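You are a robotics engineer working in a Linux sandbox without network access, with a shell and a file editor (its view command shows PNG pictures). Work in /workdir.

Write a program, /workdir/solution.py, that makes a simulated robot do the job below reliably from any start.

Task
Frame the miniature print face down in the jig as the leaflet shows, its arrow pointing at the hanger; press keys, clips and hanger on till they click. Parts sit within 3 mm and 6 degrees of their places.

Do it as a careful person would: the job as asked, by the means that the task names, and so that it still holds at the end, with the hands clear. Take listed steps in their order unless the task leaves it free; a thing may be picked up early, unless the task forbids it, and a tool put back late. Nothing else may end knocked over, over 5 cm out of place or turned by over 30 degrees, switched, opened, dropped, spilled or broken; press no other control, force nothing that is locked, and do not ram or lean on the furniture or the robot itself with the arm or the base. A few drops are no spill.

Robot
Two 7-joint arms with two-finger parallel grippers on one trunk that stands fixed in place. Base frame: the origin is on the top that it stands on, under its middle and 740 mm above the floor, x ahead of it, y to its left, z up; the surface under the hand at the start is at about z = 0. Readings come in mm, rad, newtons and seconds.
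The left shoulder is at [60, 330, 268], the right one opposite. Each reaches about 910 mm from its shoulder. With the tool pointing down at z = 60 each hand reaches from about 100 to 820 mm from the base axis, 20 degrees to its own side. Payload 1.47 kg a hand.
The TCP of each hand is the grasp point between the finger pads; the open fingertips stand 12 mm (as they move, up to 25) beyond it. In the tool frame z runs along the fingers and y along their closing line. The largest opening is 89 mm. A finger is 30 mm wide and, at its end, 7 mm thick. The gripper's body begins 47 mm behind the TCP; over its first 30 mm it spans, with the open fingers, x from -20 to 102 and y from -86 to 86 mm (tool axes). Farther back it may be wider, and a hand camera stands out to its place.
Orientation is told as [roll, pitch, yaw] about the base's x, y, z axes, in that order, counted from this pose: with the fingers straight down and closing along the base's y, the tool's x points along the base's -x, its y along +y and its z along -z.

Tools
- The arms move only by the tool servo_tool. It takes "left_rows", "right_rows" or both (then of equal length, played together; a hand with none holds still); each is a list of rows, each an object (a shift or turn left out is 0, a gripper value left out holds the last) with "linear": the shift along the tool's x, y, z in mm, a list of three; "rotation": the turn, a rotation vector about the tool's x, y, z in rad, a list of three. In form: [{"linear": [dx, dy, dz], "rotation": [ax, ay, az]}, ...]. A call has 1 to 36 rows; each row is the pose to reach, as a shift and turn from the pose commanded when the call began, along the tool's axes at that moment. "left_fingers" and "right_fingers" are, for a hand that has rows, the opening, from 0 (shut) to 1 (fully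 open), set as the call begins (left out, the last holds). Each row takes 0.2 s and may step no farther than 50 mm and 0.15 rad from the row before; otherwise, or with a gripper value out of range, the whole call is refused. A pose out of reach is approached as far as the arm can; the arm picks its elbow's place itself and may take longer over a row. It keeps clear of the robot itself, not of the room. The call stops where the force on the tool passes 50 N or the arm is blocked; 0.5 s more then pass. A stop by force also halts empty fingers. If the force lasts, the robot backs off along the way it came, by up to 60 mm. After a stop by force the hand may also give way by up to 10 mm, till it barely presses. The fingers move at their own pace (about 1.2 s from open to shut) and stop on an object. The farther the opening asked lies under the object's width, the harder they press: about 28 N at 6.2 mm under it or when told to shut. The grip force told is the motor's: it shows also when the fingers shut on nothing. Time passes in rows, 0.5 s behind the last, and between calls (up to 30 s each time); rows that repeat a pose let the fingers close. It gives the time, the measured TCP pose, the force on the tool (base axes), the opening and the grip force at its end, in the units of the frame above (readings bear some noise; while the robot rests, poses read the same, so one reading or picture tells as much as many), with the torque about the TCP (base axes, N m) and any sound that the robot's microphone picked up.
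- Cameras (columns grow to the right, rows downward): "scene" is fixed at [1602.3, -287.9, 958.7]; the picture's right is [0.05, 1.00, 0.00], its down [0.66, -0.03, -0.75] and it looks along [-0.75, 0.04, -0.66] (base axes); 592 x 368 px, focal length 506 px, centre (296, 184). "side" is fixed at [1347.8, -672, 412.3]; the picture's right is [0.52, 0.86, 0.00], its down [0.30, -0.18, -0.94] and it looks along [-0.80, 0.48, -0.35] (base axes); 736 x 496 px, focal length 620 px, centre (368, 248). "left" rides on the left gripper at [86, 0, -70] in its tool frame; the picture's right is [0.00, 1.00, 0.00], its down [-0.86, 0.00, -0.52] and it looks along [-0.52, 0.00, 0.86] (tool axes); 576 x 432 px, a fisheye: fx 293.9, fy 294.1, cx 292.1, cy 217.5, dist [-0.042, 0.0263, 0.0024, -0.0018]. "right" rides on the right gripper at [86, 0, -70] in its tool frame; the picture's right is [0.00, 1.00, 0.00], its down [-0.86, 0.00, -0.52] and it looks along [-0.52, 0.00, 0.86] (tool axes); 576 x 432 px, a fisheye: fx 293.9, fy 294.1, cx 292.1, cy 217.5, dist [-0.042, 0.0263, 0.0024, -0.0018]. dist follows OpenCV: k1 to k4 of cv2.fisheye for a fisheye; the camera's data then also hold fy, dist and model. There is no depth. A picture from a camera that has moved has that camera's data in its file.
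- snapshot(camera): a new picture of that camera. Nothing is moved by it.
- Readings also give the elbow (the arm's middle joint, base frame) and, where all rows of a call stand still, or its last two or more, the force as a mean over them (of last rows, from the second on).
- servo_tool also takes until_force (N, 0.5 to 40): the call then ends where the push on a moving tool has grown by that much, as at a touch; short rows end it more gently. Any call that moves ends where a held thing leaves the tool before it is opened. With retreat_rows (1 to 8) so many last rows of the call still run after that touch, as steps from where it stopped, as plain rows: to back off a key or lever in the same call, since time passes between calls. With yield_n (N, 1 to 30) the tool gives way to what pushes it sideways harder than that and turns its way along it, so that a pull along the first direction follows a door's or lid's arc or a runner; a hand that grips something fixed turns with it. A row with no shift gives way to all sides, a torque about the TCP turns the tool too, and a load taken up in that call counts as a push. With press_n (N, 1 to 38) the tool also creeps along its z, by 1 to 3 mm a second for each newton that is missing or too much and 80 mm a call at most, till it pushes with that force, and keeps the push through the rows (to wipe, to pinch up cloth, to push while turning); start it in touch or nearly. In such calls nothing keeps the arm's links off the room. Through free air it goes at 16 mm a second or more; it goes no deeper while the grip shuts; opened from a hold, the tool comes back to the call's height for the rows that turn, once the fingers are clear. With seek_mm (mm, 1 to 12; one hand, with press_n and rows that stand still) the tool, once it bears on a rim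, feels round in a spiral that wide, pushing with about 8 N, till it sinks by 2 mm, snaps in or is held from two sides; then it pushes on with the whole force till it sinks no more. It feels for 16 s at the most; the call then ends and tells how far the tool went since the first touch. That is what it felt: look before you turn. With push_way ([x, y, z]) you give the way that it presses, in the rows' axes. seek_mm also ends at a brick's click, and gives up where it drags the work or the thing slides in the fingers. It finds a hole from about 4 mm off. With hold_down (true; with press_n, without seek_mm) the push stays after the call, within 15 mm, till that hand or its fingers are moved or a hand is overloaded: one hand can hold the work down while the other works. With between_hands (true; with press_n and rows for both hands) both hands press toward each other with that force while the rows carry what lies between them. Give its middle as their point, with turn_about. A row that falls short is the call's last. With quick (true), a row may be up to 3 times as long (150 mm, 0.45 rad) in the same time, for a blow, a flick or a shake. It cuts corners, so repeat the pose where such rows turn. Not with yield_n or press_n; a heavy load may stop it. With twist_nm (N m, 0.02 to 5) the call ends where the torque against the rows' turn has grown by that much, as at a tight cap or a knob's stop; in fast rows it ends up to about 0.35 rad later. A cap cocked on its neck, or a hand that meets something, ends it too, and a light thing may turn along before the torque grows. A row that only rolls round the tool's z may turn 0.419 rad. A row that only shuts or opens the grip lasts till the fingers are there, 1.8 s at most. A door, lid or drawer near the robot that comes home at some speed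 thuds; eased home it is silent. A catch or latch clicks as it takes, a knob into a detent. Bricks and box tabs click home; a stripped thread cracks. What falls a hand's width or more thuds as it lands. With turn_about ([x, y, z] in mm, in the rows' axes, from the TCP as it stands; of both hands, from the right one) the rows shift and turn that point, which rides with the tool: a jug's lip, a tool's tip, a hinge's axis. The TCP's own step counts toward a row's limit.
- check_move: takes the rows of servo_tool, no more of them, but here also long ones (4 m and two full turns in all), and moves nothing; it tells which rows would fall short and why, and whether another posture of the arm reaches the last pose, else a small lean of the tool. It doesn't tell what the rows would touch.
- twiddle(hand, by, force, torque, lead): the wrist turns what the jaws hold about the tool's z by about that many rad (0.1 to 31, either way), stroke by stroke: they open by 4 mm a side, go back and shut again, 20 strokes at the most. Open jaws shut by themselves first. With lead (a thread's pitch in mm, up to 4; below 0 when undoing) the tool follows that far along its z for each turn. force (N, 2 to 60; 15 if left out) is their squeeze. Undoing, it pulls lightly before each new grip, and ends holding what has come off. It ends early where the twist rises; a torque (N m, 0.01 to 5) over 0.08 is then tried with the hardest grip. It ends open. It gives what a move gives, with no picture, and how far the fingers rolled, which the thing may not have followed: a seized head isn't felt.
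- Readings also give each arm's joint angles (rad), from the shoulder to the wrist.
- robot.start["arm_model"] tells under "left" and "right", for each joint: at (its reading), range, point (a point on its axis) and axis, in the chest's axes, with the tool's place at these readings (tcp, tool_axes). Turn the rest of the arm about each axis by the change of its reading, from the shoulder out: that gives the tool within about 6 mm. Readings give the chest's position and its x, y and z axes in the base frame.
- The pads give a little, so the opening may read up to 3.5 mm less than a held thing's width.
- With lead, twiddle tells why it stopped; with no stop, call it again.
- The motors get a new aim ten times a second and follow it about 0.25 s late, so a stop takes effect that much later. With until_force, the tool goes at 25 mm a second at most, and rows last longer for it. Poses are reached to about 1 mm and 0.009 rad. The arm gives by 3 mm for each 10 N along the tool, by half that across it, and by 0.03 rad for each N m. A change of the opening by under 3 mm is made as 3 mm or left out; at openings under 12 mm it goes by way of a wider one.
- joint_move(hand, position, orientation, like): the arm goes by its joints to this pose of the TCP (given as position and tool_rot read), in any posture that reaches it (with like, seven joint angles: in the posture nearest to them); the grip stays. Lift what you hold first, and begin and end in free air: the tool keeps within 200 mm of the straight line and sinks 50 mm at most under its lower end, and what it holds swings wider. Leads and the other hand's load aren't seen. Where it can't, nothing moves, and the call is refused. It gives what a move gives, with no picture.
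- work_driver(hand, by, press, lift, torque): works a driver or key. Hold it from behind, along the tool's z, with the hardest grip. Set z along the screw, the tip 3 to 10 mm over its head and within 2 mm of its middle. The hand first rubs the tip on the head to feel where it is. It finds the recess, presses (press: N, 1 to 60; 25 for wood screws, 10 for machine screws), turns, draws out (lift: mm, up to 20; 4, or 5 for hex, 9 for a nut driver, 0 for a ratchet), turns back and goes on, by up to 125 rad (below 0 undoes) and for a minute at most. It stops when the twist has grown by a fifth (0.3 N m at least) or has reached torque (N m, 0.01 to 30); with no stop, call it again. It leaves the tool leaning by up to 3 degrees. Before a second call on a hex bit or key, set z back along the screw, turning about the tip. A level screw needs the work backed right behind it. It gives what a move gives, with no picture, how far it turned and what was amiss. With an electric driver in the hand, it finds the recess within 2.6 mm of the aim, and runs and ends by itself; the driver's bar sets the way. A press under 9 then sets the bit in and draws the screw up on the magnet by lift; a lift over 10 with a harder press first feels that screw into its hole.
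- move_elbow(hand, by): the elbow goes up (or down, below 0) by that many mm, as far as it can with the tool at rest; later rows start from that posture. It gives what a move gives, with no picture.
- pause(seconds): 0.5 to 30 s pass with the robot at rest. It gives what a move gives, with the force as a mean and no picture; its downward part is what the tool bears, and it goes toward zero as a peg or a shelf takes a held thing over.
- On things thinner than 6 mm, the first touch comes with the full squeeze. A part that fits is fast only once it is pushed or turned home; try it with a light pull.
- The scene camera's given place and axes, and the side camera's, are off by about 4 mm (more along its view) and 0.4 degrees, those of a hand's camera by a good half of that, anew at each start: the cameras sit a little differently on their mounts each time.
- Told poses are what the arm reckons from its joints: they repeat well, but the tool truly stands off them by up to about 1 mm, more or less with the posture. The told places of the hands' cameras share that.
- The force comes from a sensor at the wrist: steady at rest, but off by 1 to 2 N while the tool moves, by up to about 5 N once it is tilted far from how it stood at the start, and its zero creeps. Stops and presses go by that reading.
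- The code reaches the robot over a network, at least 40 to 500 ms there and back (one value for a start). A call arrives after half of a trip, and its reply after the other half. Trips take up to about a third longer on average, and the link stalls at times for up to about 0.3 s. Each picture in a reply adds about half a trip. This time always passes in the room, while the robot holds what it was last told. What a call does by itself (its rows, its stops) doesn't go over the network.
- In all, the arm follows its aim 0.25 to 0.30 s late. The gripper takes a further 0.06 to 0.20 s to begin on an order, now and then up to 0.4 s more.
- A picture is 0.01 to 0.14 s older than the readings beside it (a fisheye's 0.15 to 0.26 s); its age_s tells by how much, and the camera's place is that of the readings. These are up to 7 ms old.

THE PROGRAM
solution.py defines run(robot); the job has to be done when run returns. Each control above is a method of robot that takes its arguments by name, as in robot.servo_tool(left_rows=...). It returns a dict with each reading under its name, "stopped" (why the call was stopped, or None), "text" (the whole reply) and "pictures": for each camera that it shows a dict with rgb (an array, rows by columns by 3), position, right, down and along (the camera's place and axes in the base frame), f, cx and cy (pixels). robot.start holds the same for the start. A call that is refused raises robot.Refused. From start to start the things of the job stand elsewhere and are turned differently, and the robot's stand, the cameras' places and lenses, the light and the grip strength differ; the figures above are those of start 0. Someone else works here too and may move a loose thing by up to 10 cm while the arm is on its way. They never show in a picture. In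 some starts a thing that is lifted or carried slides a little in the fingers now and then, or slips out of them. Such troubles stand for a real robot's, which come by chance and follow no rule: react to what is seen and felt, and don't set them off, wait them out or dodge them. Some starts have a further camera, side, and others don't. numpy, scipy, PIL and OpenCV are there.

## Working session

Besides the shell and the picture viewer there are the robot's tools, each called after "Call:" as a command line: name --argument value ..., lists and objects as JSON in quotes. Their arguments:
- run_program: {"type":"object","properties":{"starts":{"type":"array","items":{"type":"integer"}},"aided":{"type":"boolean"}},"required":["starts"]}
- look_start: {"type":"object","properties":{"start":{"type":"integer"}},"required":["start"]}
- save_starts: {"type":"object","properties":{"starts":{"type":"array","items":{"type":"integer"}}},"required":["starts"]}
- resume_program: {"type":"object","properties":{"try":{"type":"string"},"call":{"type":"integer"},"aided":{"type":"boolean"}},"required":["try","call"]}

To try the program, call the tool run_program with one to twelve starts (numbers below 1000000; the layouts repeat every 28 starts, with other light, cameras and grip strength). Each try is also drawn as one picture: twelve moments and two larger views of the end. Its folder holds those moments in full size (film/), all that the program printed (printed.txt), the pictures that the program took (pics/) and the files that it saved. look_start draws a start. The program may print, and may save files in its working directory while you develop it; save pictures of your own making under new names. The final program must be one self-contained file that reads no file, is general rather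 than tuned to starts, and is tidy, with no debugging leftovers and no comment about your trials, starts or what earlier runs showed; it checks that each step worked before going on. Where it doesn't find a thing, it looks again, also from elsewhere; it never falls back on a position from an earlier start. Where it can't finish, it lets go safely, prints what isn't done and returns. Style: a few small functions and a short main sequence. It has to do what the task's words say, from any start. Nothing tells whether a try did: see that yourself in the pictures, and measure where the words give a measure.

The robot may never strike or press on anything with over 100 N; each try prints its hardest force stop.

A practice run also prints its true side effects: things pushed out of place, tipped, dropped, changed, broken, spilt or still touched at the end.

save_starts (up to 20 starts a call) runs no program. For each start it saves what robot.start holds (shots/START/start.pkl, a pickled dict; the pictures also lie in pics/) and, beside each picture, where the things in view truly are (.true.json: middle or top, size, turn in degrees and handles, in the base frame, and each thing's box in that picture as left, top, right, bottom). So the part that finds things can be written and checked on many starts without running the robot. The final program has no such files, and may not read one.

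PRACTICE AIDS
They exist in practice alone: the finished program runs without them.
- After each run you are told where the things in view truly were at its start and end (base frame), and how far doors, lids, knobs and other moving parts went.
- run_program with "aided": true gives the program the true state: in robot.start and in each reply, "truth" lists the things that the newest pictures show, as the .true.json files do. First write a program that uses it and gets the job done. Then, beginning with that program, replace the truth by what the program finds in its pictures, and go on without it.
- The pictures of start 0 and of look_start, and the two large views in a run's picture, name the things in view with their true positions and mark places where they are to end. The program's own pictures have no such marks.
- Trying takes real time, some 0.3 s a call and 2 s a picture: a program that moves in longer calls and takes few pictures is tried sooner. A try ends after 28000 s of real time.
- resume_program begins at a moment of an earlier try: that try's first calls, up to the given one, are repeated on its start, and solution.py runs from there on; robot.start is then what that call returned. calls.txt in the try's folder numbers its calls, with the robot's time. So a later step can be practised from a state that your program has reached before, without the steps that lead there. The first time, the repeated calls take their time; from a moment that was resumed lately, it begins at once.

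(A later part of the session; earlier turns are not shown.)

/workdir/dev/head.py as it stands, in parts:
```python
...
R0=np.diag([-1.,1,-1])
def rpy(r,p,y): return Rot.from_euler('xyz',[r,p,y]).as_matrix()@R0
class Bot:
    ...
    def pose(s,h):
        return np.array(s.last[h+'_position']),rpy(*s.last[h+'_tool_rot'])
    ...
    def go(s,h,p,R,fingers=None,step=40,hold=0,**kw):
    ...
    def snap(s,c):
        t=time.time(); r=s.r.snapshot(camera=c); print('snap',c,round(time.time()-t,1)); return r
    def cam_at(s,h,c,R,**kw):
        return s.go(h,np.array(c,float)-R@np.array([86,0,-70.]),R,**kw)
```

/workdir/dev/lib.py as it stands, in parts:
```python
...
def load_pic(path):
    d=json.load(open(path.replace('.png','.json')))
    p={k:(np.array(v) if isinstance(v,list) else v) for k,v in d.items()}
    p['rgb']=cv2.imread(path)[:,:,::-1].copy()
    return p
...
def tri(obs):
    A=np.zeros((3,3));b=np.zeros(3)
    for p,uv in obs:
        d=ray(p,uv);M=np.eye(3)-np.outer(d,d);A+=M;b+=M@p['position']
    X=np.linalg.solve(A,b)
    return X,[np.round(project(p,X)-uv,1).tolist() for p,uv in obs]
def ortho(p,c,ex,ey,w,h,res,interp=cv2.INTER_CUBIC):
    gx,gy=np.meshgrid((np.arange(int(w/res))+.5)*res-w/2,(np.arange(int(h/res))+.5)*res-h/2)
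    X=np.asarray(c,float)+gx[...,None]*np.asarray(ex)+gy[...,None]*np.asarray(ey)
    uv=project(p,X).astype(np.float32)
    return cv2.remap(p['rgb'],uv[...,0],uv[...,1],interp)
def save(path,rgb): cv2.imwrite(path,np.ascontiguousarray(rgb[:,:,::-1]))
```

```bash
cd /workdir; ls -R runs/003_start24; cat runs/003_start24/printed.txt | cut -c1-400; cat runs/003_start24/calls.txt | cut -c1-300
```

```text
runs/003_start24:
calls.txt
film
film.png
pics
printed.txt
solution.py

runs/003_start24/film:
00_0s.png
01_0s.png
02_0s.png
03_6s.png
04_6s.png
05_6s.png
06_6s.png
07_6s.png
08_6s.png
09_10s.png
10_10s.png
11_10s.png

runs/003_start24/pics:
000_left.json
000_left.png
000_right.json
000_right.png
000_scene.json
000_scene.png
000_side.json
000_side.png
005_left.json
005_left.png
007_left.json
007_left.png
009_left.json
009_left.png
['Refused', 'start']
go right [ 250 -450  420] err [-0.9 -0.1 -0.4] 0.0037 stop None pics [] F [-0.4, 0.1, 0.0] w 88.9 0.0 t 2.1 1.7
time_s: 2.1
left_position: [462.1, -13.7, 296.7]
left_tool_rot: [0.0, 0.002, 0.0]
left_contact_force: [0.0, -0.1, 0.0]
left_moment: [0.01, 0.0, 0.0]
left_gripper_width: 88.9
left_finger_force: 0.1
left_joint angles: [0.569, 0.175, 0.152, 1.632, -0.026, 1.339, -2.416]
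left_elbow: [141.9, 268.1, 547.9]
right_position: [249.1, -450.1, 419.6]
right_tool_rot: [-0.002, -0.003, -0.001]
right_contact_force: [-0.4, 0.1, 0.0]
right_moment: [-0.01, -0.05, 0.01]
right_gripper_width: 88.9
right_finger_force: 0.0
right_joint angles: [-1.087, -0.827, 0.248, 2.115, 0.188, 1.829, 2.274]
right_elbow: [-13.1, -163.9, 504.0]
right joints allow a turn about the tool's z of: [2.269, -6.283]
chest position: [0.0, 0.0, 267.8]
chest axes: [[1.0, 0.0, 0.0], [0.0, 1.0, 0.0], [0.0, 0.0, 1.0]]
dict_keys(['stopped', 'text', 'time_s', 'left_position', 'left_tool_rot', 'left_contact_force', 'left_moment', 'left_gripper_width', 'left_finger_force', 'left_joint angles', 'left_elbow', 'right_position', 'right_tool_rot', 'right_contact_force', 'right_moment', 'right_gripper_width', 'right_finger_force', 'right_joint angles', 'right_elbow', "right joints allow a turn about the tool's z of", 'ch
go left [461 -36 260] err [-0.7  1.5  1.8] 0.0971 stop None pics [] F [-0.1, 0.0, 0.2] w 88.9 0.0 t 6.0 3.1
go left [ 484.3 -304.6  320.8] err [-24.1 267.5 -58.1] 0.765 stop None pics [] F [0.3, -0.2, 0.1] w 88.9 0.1 t 7.0 1.0
snap left 1.5
taken dict_keys(['stopped', 'text', 'taken', 'truth', 'pictures'])
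go left [ 414.3 -334.6  250.8] err [ 46.4 296.2  10.4] 0.7685 stop None pics [] F [0.0, 0.0, 0.1] w 88.9 0.0 t 8.9 1.3
snap left 1.0
go left [ 504.3 -404.6  250.8] err [-43.3 366.6  10.7] 0.7704 stop None pics [] F [0.1, -0.1, 0.1] w 88.9 0.0 t 10.0 0.8
snap left 0.9
time_s: 10.0
left_position: [461.0, -38.0, 261.5]
left_tool_rot: [-0.007, -0.005, -1.401]
left_contact_force: [0.1, -0.1, 0.1]
left_moment: [0.01, -0.01, -0.01]
left_gripper_width: 88.9
left_finger_force: 0.0
left_joint angles: [-0.082, 1.531, 2.18, 1.541, -1.532, 2.173, -3.058]
left_elbow: [353.9, 311.0, 310.0]
left hand out of reach, approached as far as the arm can: row 1 (row 1: joint 7 at its end (1 is at the shoulder); short by 38.0 mm and 0.087 rad)
right_position: [249.9, -450.0, 419.9]
right_tool_rot: [-0.002, 0.0, 0.0]
right_contact_force: [-0.2, 0.1, 0.0]
right_moment: [-0.02, -0.02, 0.0]
right_gripper_width: 88.9
right_finger_force: 0.1
right_joint angles: [-1.087, -0.824, 0.251, 2.112, 0.188, 1.831, 2.276]
right_elbow: [-12.0, -164.0, 503.7]
left joints allow a turn about the tool's z of: [0.0, -6.109]
chest position: [0.0, 0.0, 267.8]
chest axes: [[1.0, 0.0, 0.0], [0.0, 1.0, 0.0], [0.0, 0.0, 1.0]]
{'stopped': None, 'text': 'every row is in reach', 'every row is in reach': '', 'truth': [{'name': 'short frame rail', 'centre': [698.0, -557.0, 21.0], 'size': [116.0, 35.0, 24.0], 'yaw': -135.0, 'tilt': 0, 'foot_top_z': [9.0, 33.0]}, {'name': 'long frame rail', 'centre': [737.0, -387.0, 21.0], 'size': [181.0, 35.0, 24.0], 'yaw': 135.0, 'tilt': 0, 'foot_top_z': [9.0, 33.0]}, {'name': 'short frame 
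1 2.1 s servo_tool
2 6.0 s servo_tool
3 7.0 s servo_tool
4 7.2 s snapshot
5 8.9 s servo_tool
6 9.1 s snapshot
7 10.0 s servo_tool
8 10.1 s snapshot
9 10.3 s check_move
```

View /workdir/runs/003_start24/film.png

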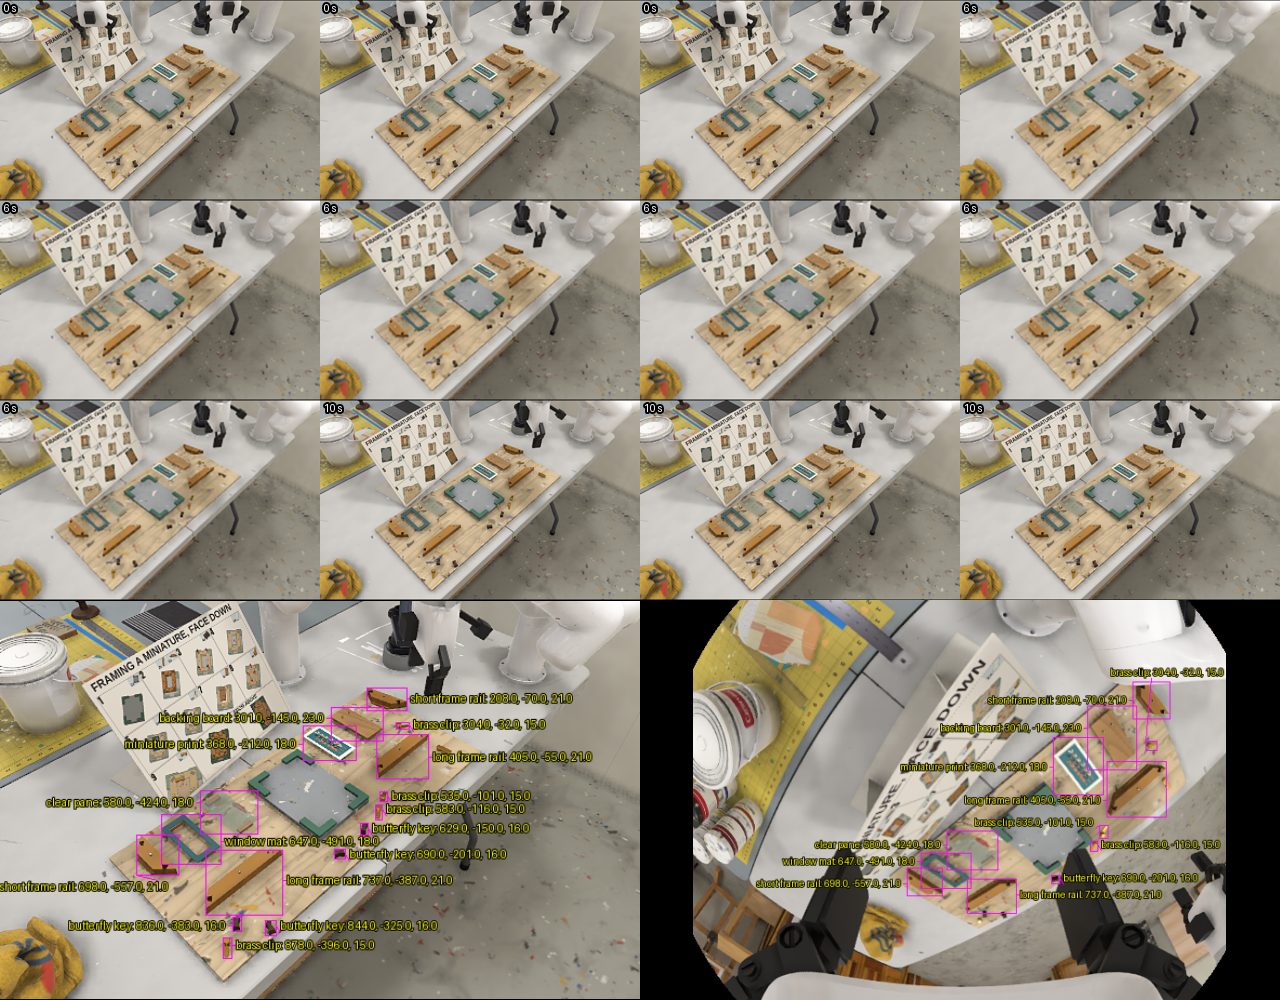

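```bash
cd /workdir; cat >> dev/head.py <<'E'
    def jm(s,h,p,R,like=None):
        t=time.time()
        e=Rot.from_matrix(R@R0).as_euler('xyz')
        kw={} if like is None else dict(like=list(map(float,like)))
        try: s.last=s.r.joint_move(hand=h,position=list(map(float,p)),orientation=e.tolist(),**kw)
        except s.r.Refused as x: print('REFUSED',x); return
        q,Q=s.pose(h)
        print('jm',h,np.round(p,1),'err',np.round(q-p,1),round(np.linalg.norm(Rot.from_matrix(Q.T@R).as_rotvec()),4),'stop',s.last['stopped'],s.last[h+'_joint angles'],s.last[h+'_elbow'],'t',s.last['time_s'],round(time.time()-t,1))
    def view(s,h,target,dist,R,**kw):
        along=R@np.array([-0.515,0,0.857]); c=np.array(target,float)-dist*along
        s.cam_at(h,c,R,**kw); print(s.last[h+'_joint angles'],s.last[h+'_elbow']); return s.snap(h)
U=np.array([1,-1,0])/2**.5;V=np.array([1,1,0])/2**.5;Z=np.array([0,0,1.])
E
cat dev/head.py > solution.py; cat >> solution.py <<'E'
def run(robot):
    b=Bot(robot)
    b.go('left',[350,250,350],rpy(0,0,1.5))
    b.go('right',[450,-350,380],rpy(0,0,1.5))
    b.go('right',[560,-320,330],rpy(0,0,3.0))
    b.go('right',[560,-320,260],rpy(0,0,3.93))
    R=rpy(0,-0.5,3.93)
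    C=np.array([412,-500,135.])
    b.view('right',C,260,R)
    up=np.array([-.27,-.27,.92])
    for du,dz in [(-130,70),(-40,70),(40,70),(130,70),(130,-10),(40,-10),(-40,-10),(-130,-10),(-130,-70),(0,-70),(130,-70)]:
        b.view('right',C+U*du+up*dz,165,R if dz>-50 else rpy(0,-0.35,3.93))
    b.go('right',[560,-320,260],rpy(0,0,3.93))
E
```

```text
(no output)
```

Call:
run_program --starts '[24]'

```text
start 24: the program ran to its end; ended at 32 s after 29 calls; force stops 0; side effects: none; picture: runs/004_start24/film.png
truly, at the start (base frame, mm): short frame rail middle [698.0, -557.0, 21.0], turned -135.0 degrees; long frame rail middle [737.0, -387.0, 21.0], turned 135.0 degrees; short frame rail middle [208.0, -70.0, 21.0], turned -124.0 degrees; long frame rail middle [405.0, -55.0, 21.0], turned 135.0 degrees; clear pane middle [580.0, -424.0, 18.0], turned 135.0 degrees; window mat middle [647.0, -491.0, 18.0], turned 135.0 degrees; miniature print middle [368.0, -212.0, 18.0], turned 135.0 degrees; backing board middle [301.0, -145.0, 23.0], turned 135.0 degrees; butterfly key middle [836.0, -383.0, 16.0], turned -41.0 degrees; butterfly key middle [844.0, -325.0, 16.0], turned -21.0 degrees; butterfly key middle [690.0, -201.0, 16.0], turned 58.0 degrees; butterfly key middle [629.0, -150.0, 16.0], turned 121.0 degrees; brass clip middle [535.0, -101.0, 15.0], turned 70.0 degrees; brass clip middle [878.0, -396.0, 15.0], turned -88.0 degrees; brass clip middle [583.0, -116.0, 15.0], turned -94.0 degrees; brass clip middle [304.0, -32.0, 15.0], turned 12.0 degrees
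truly, at the end (base frame, mm): short frame rail middle [698.0, -557.0, 21.0], turned -135.0 degrees; long frame rail middle [737.0, -387.0, 21.0], turned 135.0 degrees; short frame rail middle [208.0, -70.0, 21.0], turned -124.0 degrees; long frame rail middle [405.0, -55.0, 21.0], turned 135.0 degrees; clear pane middle [580.0, -424.0, 18.0], turned 135.0 degrees; window mat middle [647.0, -491.0, 18.0], turned 135.0 degrees; miniature print middle [368.0, -212.0, 18.0], turned 135.0 degrees; backing board middle [301.0, -145.0, 23.0], turned 135.0 degrees; butterfly key middle [836.0, -383.0, 16.0], turned -41.0 degrees; butterfly key middle [844.0, -325.0, 16.0], turned -21.0 degrees; butterfly key middle [690.0, -201.0, 16.0], turned 58.0 degrees; butterfly key middle [629.0, -150.0, 16.0], turned 121.0 degrees; brass clip middle [535.0, -101.0, 15.0], turned 70.0 degrees; brass clip middle [878.0, -396.0, 15.0], turned -88.0 degrees; brass clip middle [583.0, -116.0, 15.0], turned -94.0 degrees; brass clip middle [304.0, -32.0, 15.0], turned 12.0 degrees
23, 0.204, 0.675, 1.791, -0.45, 1.588, -0.637] [159.8, -360.9, 547.0]
snap right 0.9
go right [ 324.7 -403.3  262.6] err [-0.3 -0.4 -0.3] 0.0066 stop None pics [] F [-0.2, -0.3, -0.3] w 88.9 0.0 t 14.8 1.2
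[-0.627, -0.51, 0.55, 2.37, -0.143, 1.508, -0.934] [-7.8, -247.1, 546.0]
snap right 0.9
go right [ 388.3 -467.   262.6] err [ 0.4 -0.6 -0.5] 0.007 stop None pics [] F [0.0, 0.1, -0.5] w 88.9 0.0 t 16.5 1.0
[-0.724, -0.215, 0.543, 2.159, -0.305, 1.461, -0.922] [63.9, -297.0, 564.0]
snap right 0.8
go right [ 444.9 -523.5  262.6] err [ 0.2 -0.5  1.2] 0.0064 stop None pics [] F [0.1, -0.2, -0.2] w 88.9 0.1 t 17.8 0.8
[-0.754, 0.045, 0.527, 1.915, -0.442, 1.489, -0.904] [120.9, -351.2, 559.1]
snap right 0.8
go right [ 508.5 -587.2  262.6] err [-0.6  0.7 -0.8] 0.0036 stop None pics [] F [-0.3, -0.6, -0.8] w 88.9 0.1 t 19.4 1.1
[-0.719, 0.326, 0.483, 1.59, -0.571, 1.55, -0.929] [180.2, -402.9, 530.9]
snap right 0.7
go right [ 530.1 -565.6  189. ] err [-0.  -0.5  0.7] 0.0064 stop None pics [] F [0.1, 0.1, 0.3] w 88.9 0.0 t 20.7 0.8
[-0.698, 0.443, 0.515, 1.641, -0.63, 1.45, -0.792] [205.0, -417.0, 513.1]
snap right 0.7
go right [ 466.5 -501.9  189. ] err [-0.4  0.7 -0.5] 0.0035 stop None pics [] F [-0.2, -0.1, -0.4] w 88.9 0.0 t 22.3 1.0
[-0.724, 0.18, 0.565, 1.981, -0.506, 1.361, -0.74] [151.1, -372.1, 548.0]
snap right 0.8
go right [ 409.9 -445.4  189. ] err [-0.1 -0.7  0.2] 0.0078 stop None pics [] F [-0.6, 0.0, -0.4] w 88.9 0.0 t 23.6 0.8
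[-0.696, -0.063, 0.599, 2.229, -0.365, 1.311, -0.744] [97.9, -323.0, 563.1]
snap right 0.7
go right [ 346.3 -381.7  189. ] err [0.1 0.  0.4] 0.0047 stop None pics [] F [-0.6, -0.3, -0.7] w 88.9 0.0 t 25.2 1.0
[-0.634, -0.34, 0.66, 2.44, -0.155, 1.326, -0.761] [32.1, -268.9, 558.1]
snap right 0.7
go right [ 355.6 -372.5  138. ] err [ 0.2 -0.  -0.1] 0.0062 stop None pics [] F [-0.2, -0.2, -0.8] w 88.9 0.2 t 26.5 0.8
[-0.611, -0.309, 0.625, 2.567, -0.091, 1.075, -0.761] [38.1, -277.2, 560.0]
snap right 0.7
go right [ 447.5 -464.4  138. ] err [-0.2 -0.8  0.1] 0.0064 stop None pics [] F [-0.5, 0.1, -0.3] w 88.9 0.2 t 28.2 1.0
[-0.735, 0.082, 0.55, 2.22, -0.368, 1.087, -0.756] [129.1, -355.9, 555.9]
snap right 0.8
go right [ 539.4 -556.3  138. ] err [1.3 1.9 0.3] 0.0072 stop None pics [] F [-0.2, 0.0, 0.1] w 88.9 0.1 t 29.9 1.1
[-0.728, 0.457, 0.489, 1.747, -0.543, 1.227, -0.81] [204.1, -425.1, 510.9]
snap right 0.7
go right [ 560 -320  260] err [-1.6  0.1 -1.4] 0.0099 stop None pics [] F [-0.5, -0.1, -0.2] w 88.9 0.1 t 32.1 1.5
```

```bash
cd /workdir; ls runs/004_start24/pics; cd dev; python3 - <<'E'
from lib import *
fs=sorted(glob.glob('../runs/004_start24/pics/0*_right.png'))[1:]
ims=[cv2.imread(f)[::-1,::-1] for f in fs]
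cv2.imwrite('/tmp/a.png',np.vstack([np.hstack(ims[i:i+3]) for i in range(0,12,3)]))
E
```

```text
000_left.json
000_left.png
000_right.json
000_right.png
000_scene.json
000_scene.png
000_side.json
000_side.png
008_right.json
008_right.png
010_right.json
010_right.png
012_right.json
012_right.png
015_right.json
015_right.png
017_right.json
017_right.png
019_right.json
019_right.png
022_right.json
022_right.png
024_right.json
024_right.png
026_right.json
026_right.png
028_right.json
028_right.png
031_right.json
031_right.png
033_right.json
033_right.png
```

View /tmp/a.png

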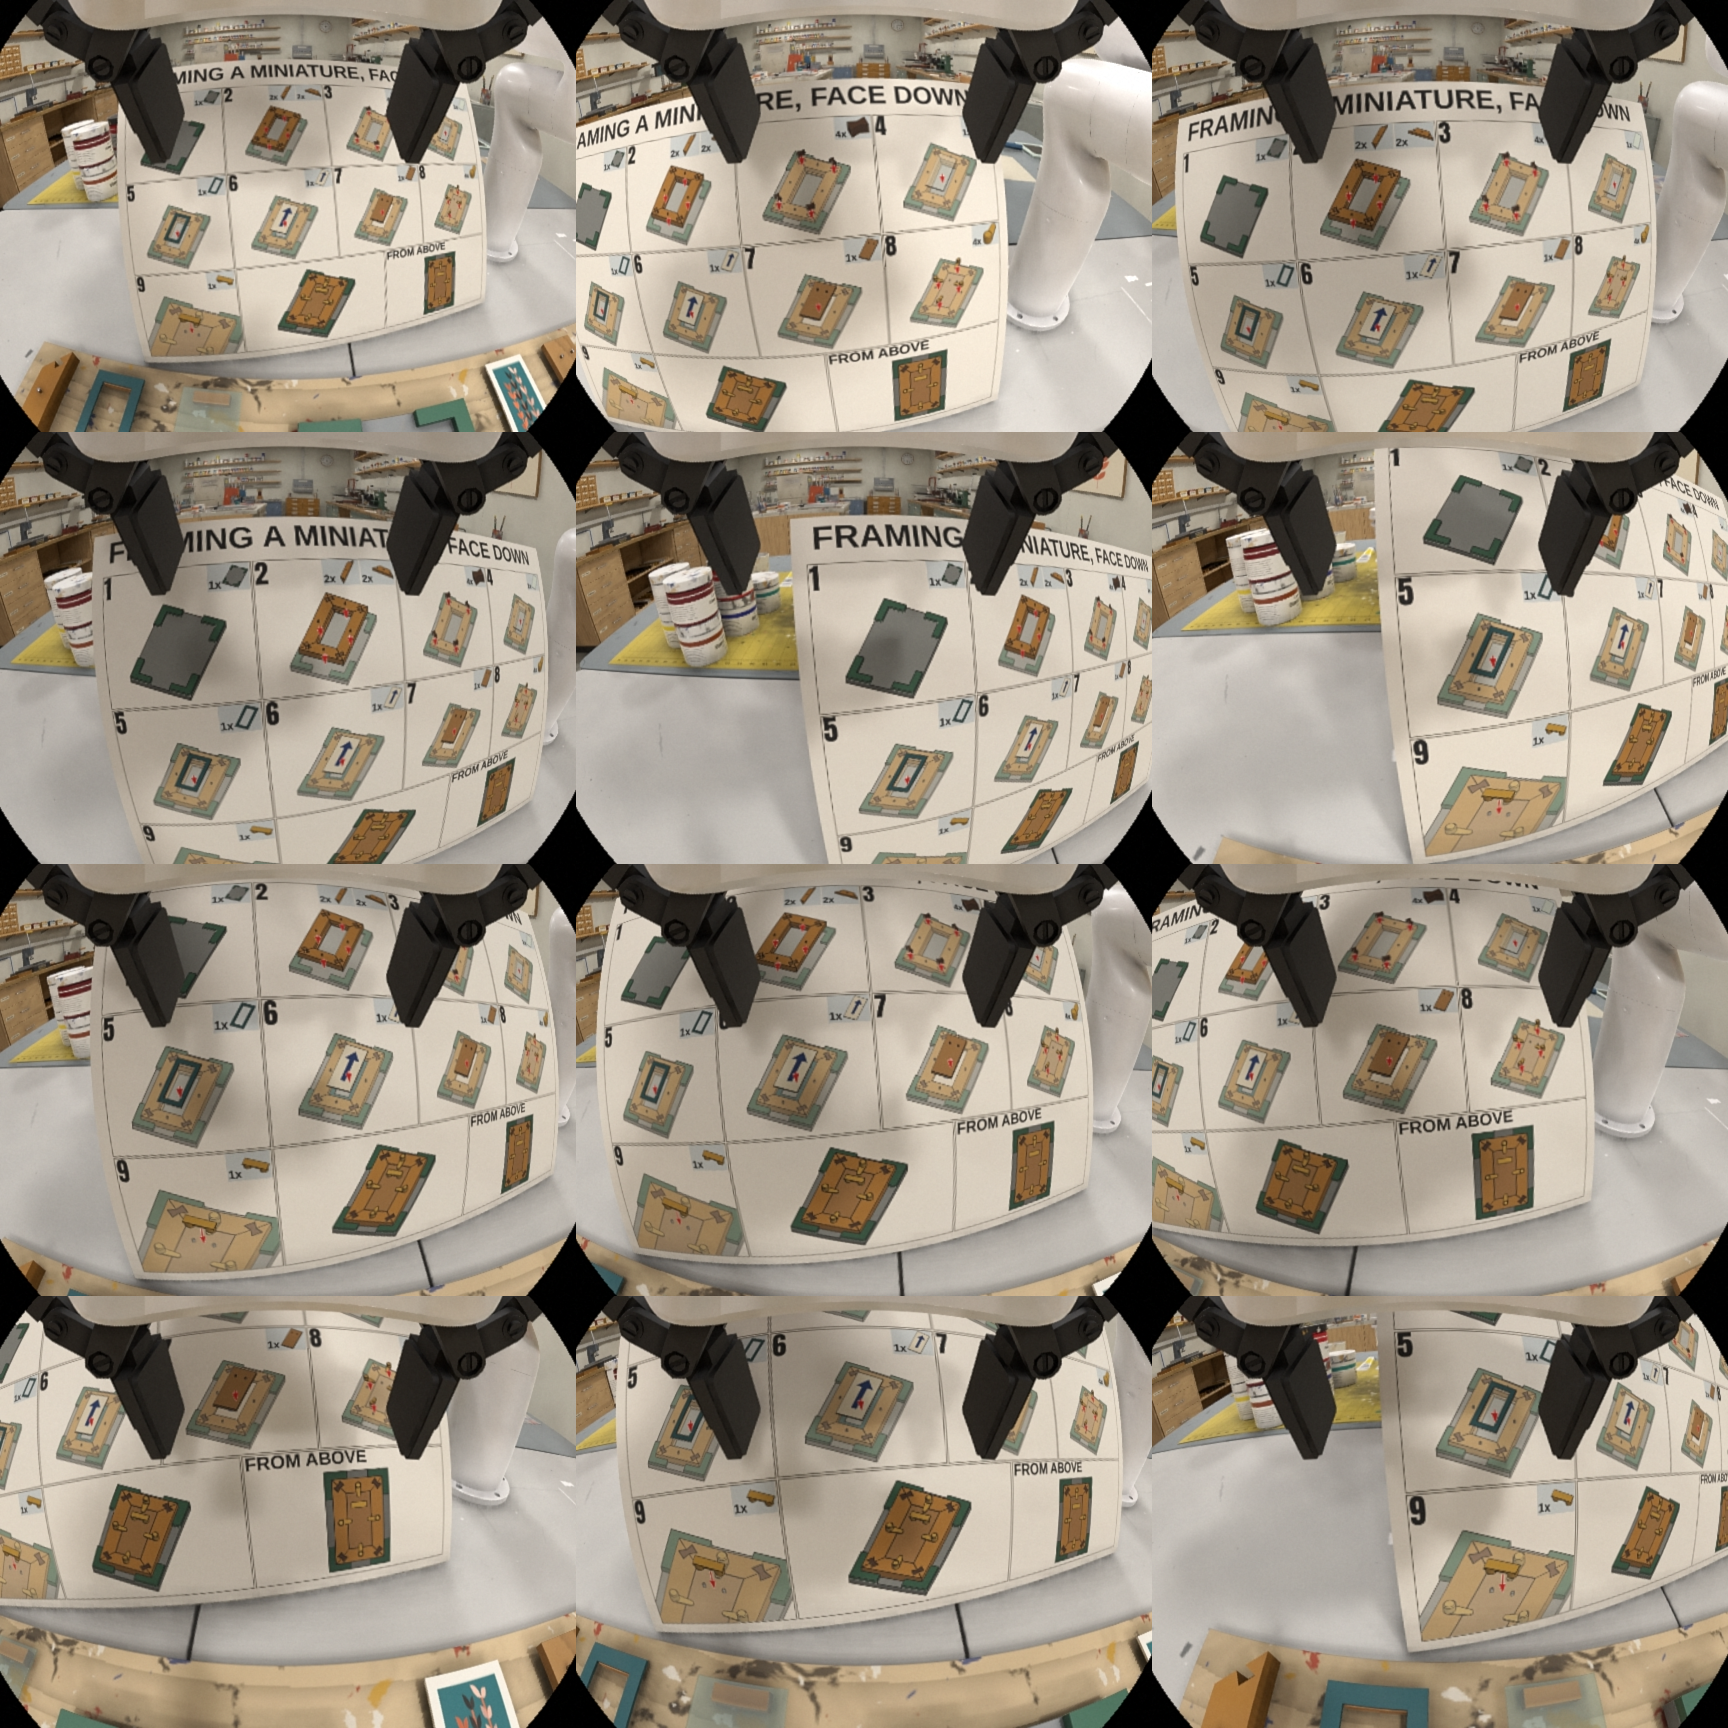

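```bash
cd /workdir/dev; python3 - <<'E'
from lib import *
fs=sorted(glob.glob('../runs/004_start24/pics/0*_right.png'))[1:]
P=[load_pic(f) for f in fs]
F=lambda i,x,y:(P[i-1],(575-x,431-y))
TL=tri([F(4,95,105),F(5,214,86),F(3,28,109)]);BL=tri([F(1,147,362),F(12,256,355),F(7,138,415)]);BR=tri([F(1,483,303),F(9,439,334),F(10,445,265)])
print(TL,BL,BR,sep='\n')
TL,BL,BR=TL[0],BL[0],BR[0]
ex=(BR-BL);W=np.linalg.norm(ex);ex/=W;ey=BL-TL;H=np.linalg.norm(ey);ey/=H
print(W,H,ex,ey)
pt=lambda a,b:TL+ex*W*a+ey*H*b
a=ortho(P[9],pt(.82,.83),ex,ey,100,100,.125);b=ortho(P[10],pt(.46,.83),ex,ey,100,100,.125)
c=ortho(P[11],pt(.14,.83),ex,ey,100,100,.125);d=ortho(P[8],pt(.86,.56),ex,ey,100,100,.125)
save('/tmp/a.png',np.vstack([np.hstack([a,b]),np.hstack([c,d])]))
E
```

```text
(array([ 487.70051097, -668.3658735 ,  270.23337318]), [[-0.7, 4.7], [0.1, 3.0], [0.1, -6.3]])
(array([ 574.3823737 , -544.37752476,    2.37473884]), [[0.3, -0.5], [-0.7, -0.6], [0.1, 1.2]])
(array([ 2.25805580e+02, -3.01431346e+02, -1.65999936e-01]), [[0.9, 1.0], [1.5, -1.6], [-2.9, -0.0]])
424.8942011184309 307.6281910629047 [-0.82038492  0.5717804  -0.0059797 ] [ 0.28177477  0.40304612 -0.870722  ]
```

View /tmp/a.png

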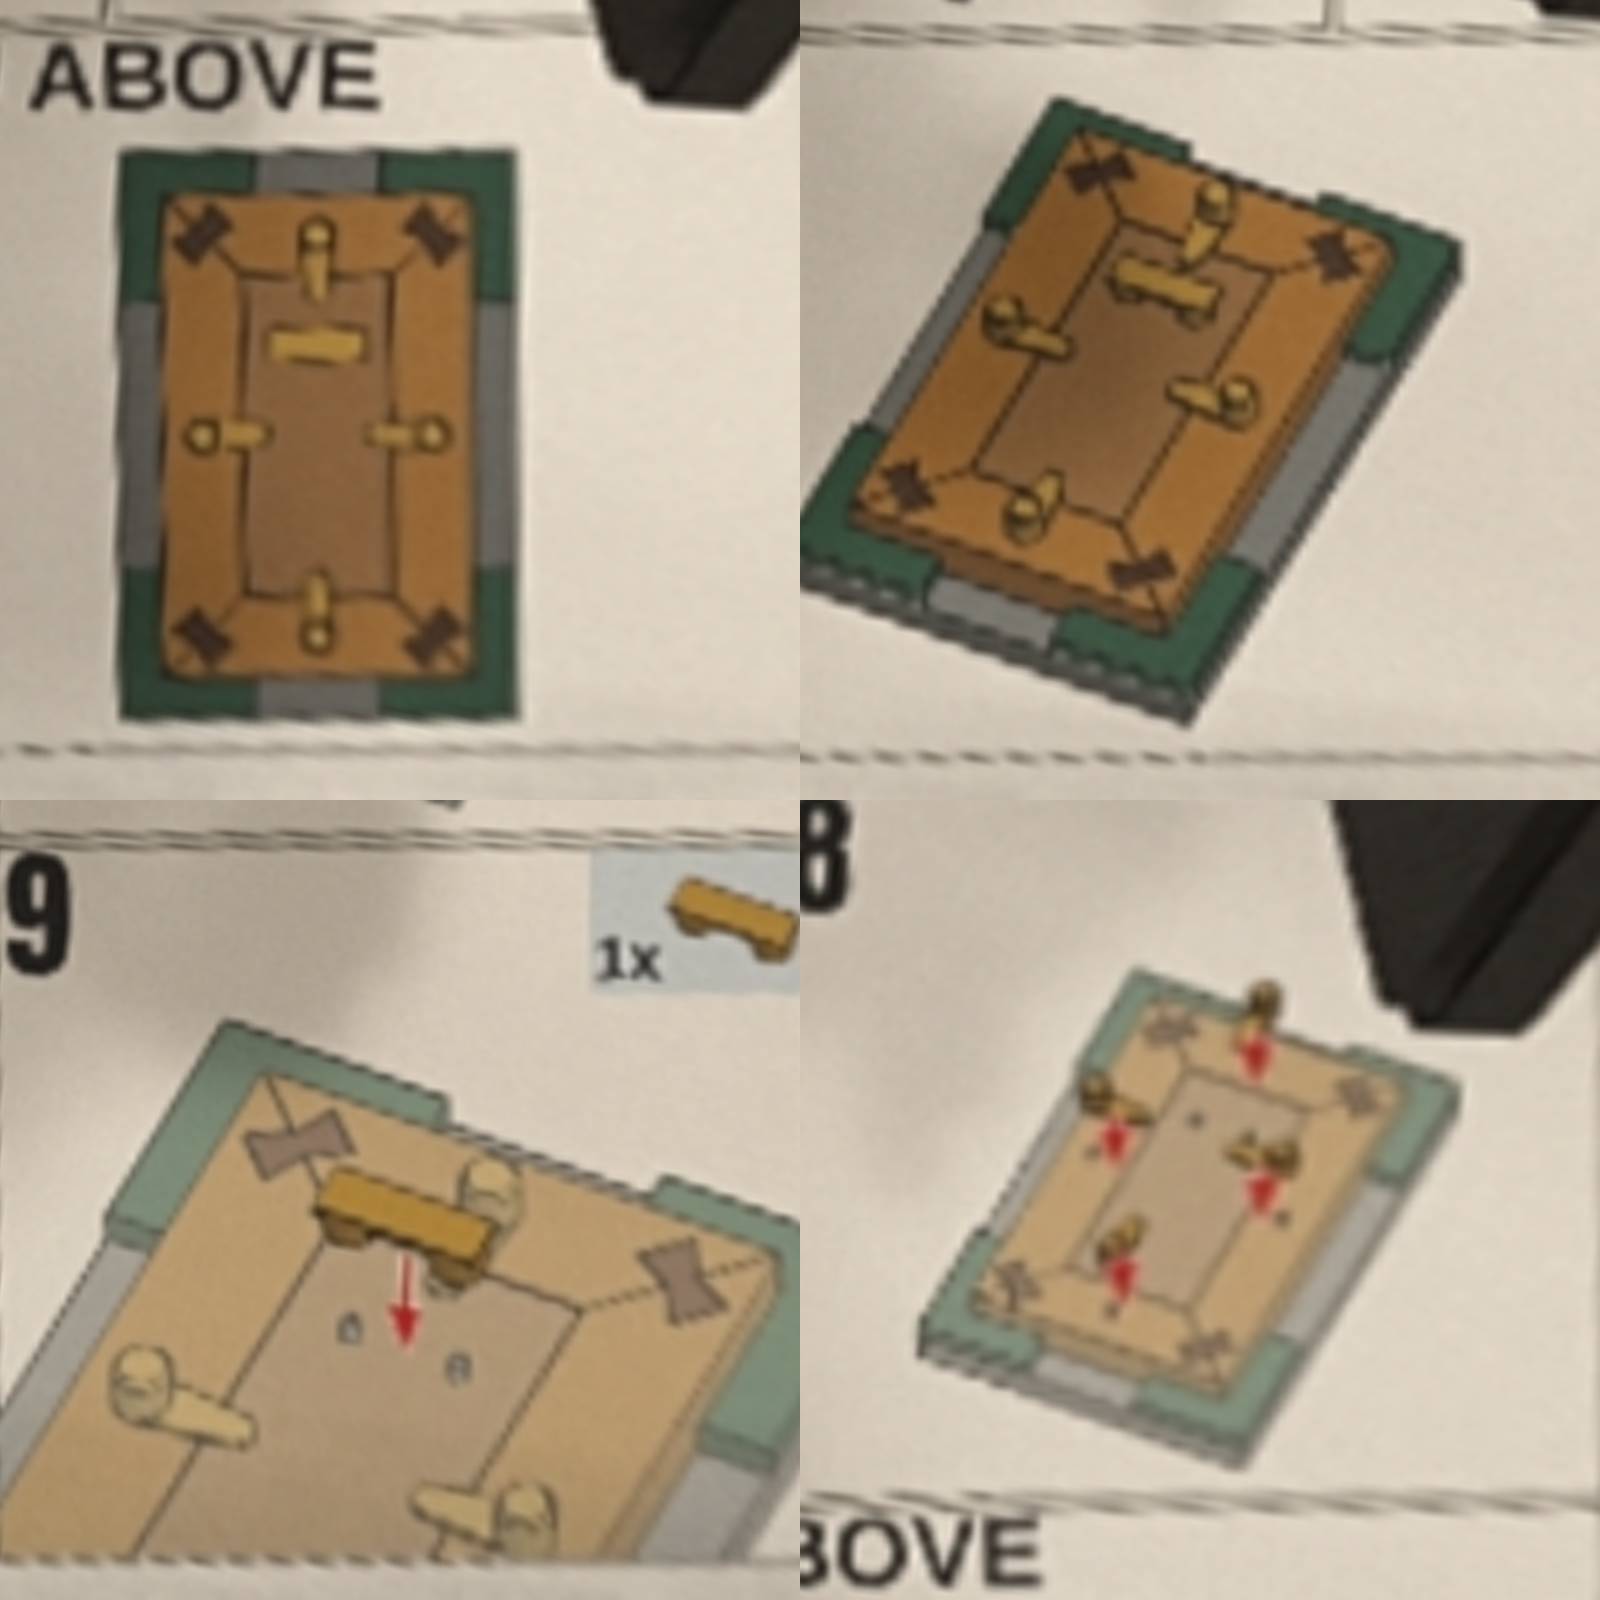

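```bash
cd /workdir
cat dev/head.py > solution.py; cat >> solution.py <<'E'
def run(robot):
    b=Bot(robot)
    b.go('left',[350,350,350],rpy(0,0,1.5))
    b.go('right',[450,-350,380],rpy(0,0,1.5))
    b.go('right',[500,-250,300],rpy(0,0,3.0))
    J=np.array([515,-277,20.])
    def around(t,d,yaws,pitch=0):
        for y in yaws: b.view('right',t,d,rpy(0,pitch,y))
    around(J,230,[3.14],0.54)
    around(J,170,[2.36,3.14,3.93])
    around([405,-55,28],150,[3.93,3.14,2.36])
    around([450,-100,28],140,[2.36,3.93,5.2])
    around([560,-108,15],135,[3.93,3.14,2.36])
    around([629,-150,15],135,[2.36,3.14,3.93])
    around([420,70,15],140,[4.5,3.7,2.9])
    around([335,-180,20],150,[3.14,3.93,2.36])
    around([208,-70,28],150,[3.14,3.93,4.6])
    b.go('right',[500,-250,200],rpy(0,0,3.0))
    around([615,-455,18],170,[3.14,3.93])
    b.go('right',[560,-320,260],rpy(0,0,3.14))
E
```

```text
(no output)
```

Call:
run_program --starts '[24]'

```text
start 24: the program ran to its end; ended at 80 s after 59 calls; force stops 0; side effects: none; picture: runs/005_start24/film.png
truly, at the start (base frame, mm): short frame rail middle [698.0, -557.0, 21.0], turned -135.0 degrees; long frame rail middle [737.0, -387.0, 21.0], turned 135.0 degrees; short frame rail middle [208.0, -70.0, 21.0], turned -124.0 degrees; long frame rail middle [405.0, -55.0, 21.0], turned 135.0 degrees; clear pane middle [580.0, -424.0, 18.0], turned 135.0 degrees; window mat middle [647.0, -491.0, 18.0], turned 135.0 degrees; miniature print middle [368.0, -212.0, 18.0], turned 135.0 degrees; backing board middle [301.0, -145.0, 23.0], turned 135.0 degrees; butterfly key middle [836.0, -383.0, 16.0], turned -41.0 degrees; butterfly key middle [844.0, -325.0, 16.0], turned -21.0 degrees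; butterfly key middle [690.0, -201.0, 16.0], turned 58.0 degrees; butterfly key middle [629.0, -150.0, 16.0], turned 121.0 degrees; brass clip middle [535.0, -101.0, 15.0], turned 70.0 degrees; brass clip middle [878.0, -396.0, 15.0], turned -88.0 degrees; brass clip middle [583.0, -116.0, 15.0], turned -94.0 degrees; brass clip middle [304.0, -32.0, 15.0], turned 12.0 degrees
truly, at the end (base frame, mm): short frame rail middle [698.0, -557.0, 21.0], turned -135.0 degrees; long frame rail middle [737.0, -387.0, 21.0], turned 135.0 degrees; short frame rail middle [208.0, -70.0, 21.0], turned -124.0 degrees; long frame rail middle [405.0, -55.0, 21.0], turned 135.0 degrees; clear pane middle [580.0, -424.0, 18.0], turned 135.0 degrees; window mat middle [647.0, -491.0, 18.0], turned 135.0 degrees; miniature print middle [368.0, -212.0, 18.0], turned 135.0 degrees; backing board middle [301.0, -145.0, 23.0], turned 135.0 degrees; butterfly key middle [836.0, -383.0, 16.0], turned -41.0 degrees; butterfly key middle [844.0, -325.0, 16.0], turned -21.0 degrees; butterfly key middle [690.0, -201.0, 16.0], turned 58.0 degrees; butterfly key middle [629.0, -150.0, 16.0], turned 121.0 degrees; brass clip middle [535.0, -101.0, 15.0], turned 70.0 degrees; brass clip middle [878.0, -396.0, 15.0], turned -88.0 degrees; brass clip middle [583.0, -116.0, 15.0], turned -94.0 degrees; brass clip middle [304.0, -32.0, 15.0], turned 12.0 degrees
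 1.0
go right [417.1  56.4  65. ] err [0.7 0.6 1.3] 0.0041 stop None pics [] F [-0.4, -0.4, 0.2] w 88.9 0.0 t 49.6 1.9
[-0.127, 0.763, 1.087, 1.944, -0.831, 0.972, 0.01] [284.1, -312.0, 463.1]
snap right 1.0
go right [408.2  62.6  65. ] err [-0.5  0.2 -1. ] 0.005 stop None pics [] F [-0.4, 0.0, 0.1] w 88.9 0.0 t 51.9 1.7
[-0.03, 0.661, 0.967, 1.972, -0.705, 0.885, 0.757] [264.9, -292.9, 481.1]
snap right 1.3
go right [406.5  73.3  65. ] err [0.6 0.7 0.5] 0.003 stop None pics [] F [-0.3, 0.1, 0.0] w 88.9 0.1 t 54.2 1.7
[0.117, 0.593, 0.819, 1.951, -0.579, 0.845, 1.492] [248.0, -269.0, 491.0]
snap right 0.9
go right [ 326.3 -180.    78.6] err [-0.6 -0.7  1. ] 0.0028 stop None pics [] F [0.2, -0.5, 0.0] w 88.9 0.0 t 56.6 1.7
[-0.288, -0.401, 0.878, 2.793, 0.503, 0.675, 0.143] [-8.1, -268.1, 551.0]
snap right 1.0
go right [ 328.8 -186.2   78.6] err [ 0.7  0.5 -0.3] 0.0035 stop None pics [] F [0.0, 0.1, -0.5] w 88.9 0.0 t 58.9 1.7
[-0.152, -0.339, 0.705, 2.801, 0.367, 0.635, -0.559] [6.1, -286.9, 557.9]
snap right 1.2
go right [ 328.8 -173.8   78.6] err [-0.2  0.1 -0.3] 0.0036 stop None pics [] F [-0.2, -0.2, -0.2] w 88.9 0.0 t 62.3 2.6
[-0.445, -0.45, 1.059, 2.761, 0.616, 0.716, 0.859] [-15.0, -244.1, 542.9]
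snap right 0.9
go right [199.3 -70.   86.6] err [-1.  -0.3 -0.5] 0.0069 stop None pics [] F [-0.6, 0.0, -0.2] w 88.9 0.0 t 64.6 1.7
[0.119, -0.604, 1.059, 2.794, 0.737, 0.827, 0.536] [-89.0, -302.1, 524.0]
snap right 1.2
go right [201.8 -76.2  86.6] err [ 1.  -0.5  0.9] 0.0057 stop None pics [] F [-0.3, -0.1, 0.3] w 88.9 0.0 t 66.9 1.7
[0.255, -0.525, 0.897, 2.824, 0.606, 0.756, -0.171] [-65.0, -319.9, 538.1]
snap right 1.0
go right [207.  -78.7  86.6] err [-0.6  0.3 -0.2] 0.004 stop None pics [] F [-0.3, 0.2, -0.4] w 88.9 0.0 t 69.0 1.6
[0.375, -0.456, 0.745, 2.836, 0.482, 0.705, -0.766] [-41.0, -331.1, 548.0]
snap right 0.9
go right [ 500 -250  200] err [ 0.9 -0.9 -0.3] 0.0076 stop None pics [] F [0.0, 0.0, -0.2] w 88.9 0.1 t 72.5 2.7
go right [ 616.5 -455.    93.7] err [1.2 0.9 0.4] 0.0067 stop None pics [] F [-0.5, 0.3, -0.1] w 88.9 0.1 t 74.7 2.2
[-0.576, 0.52, 0.41, 1.787, -0.26, 0.883, -0.044] [228.0, -413.9, 498.0]
snap right 0.9
go right [ 616.1 -453.9   93.7] err [ 0.  -0.1  1.2] 0.0085 stop None pics [] F [-0.7, -0.2, 0.1] w 88.9 0.2 t 77.0 1.7
[-0.684, 0.55, 0.539, 1.777, -0.346, 0.915, -0.791] [224.9, -429.9, 493.9]
snap right 0.9
go right [ 560 -320  260] err [-1.3  1.  -0.1] 0.0095 stop None pics [] F [-0.3, -0.3, 0.1] w 88.9 0.0 t 79.5 1.8
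```

```bash
cd /workdir/dev; python3 - <<'E'
from lib import *
fs=sorted(glob.glob('../runs/005_start24/pics/0*_right.png'))[1:]
print(len(fs),[f[-13:-10] for f in fs])
ims=[cv2.imread(f) for f in fs]
ims+= [ims[0]*0]*3
cv2.imwrite('/tmp/a.png',np.vstack([np.hstack(ims[i:i+3]) for i in range(0,12,3)]))
cv2.imwrite('/tmp/b.png',np.vstack([np.hstack(ims[i:i+3]) for i in range(12,27,3)]))
E
```

```text
27 ['006', '009', '011', '013', '016', '018', '020', '023', '025', '028', '030', '033', '035', '037', '040', '042', '044', '047', '049', '051', '054', '056', '059', '061', '063', '067', '069']
```

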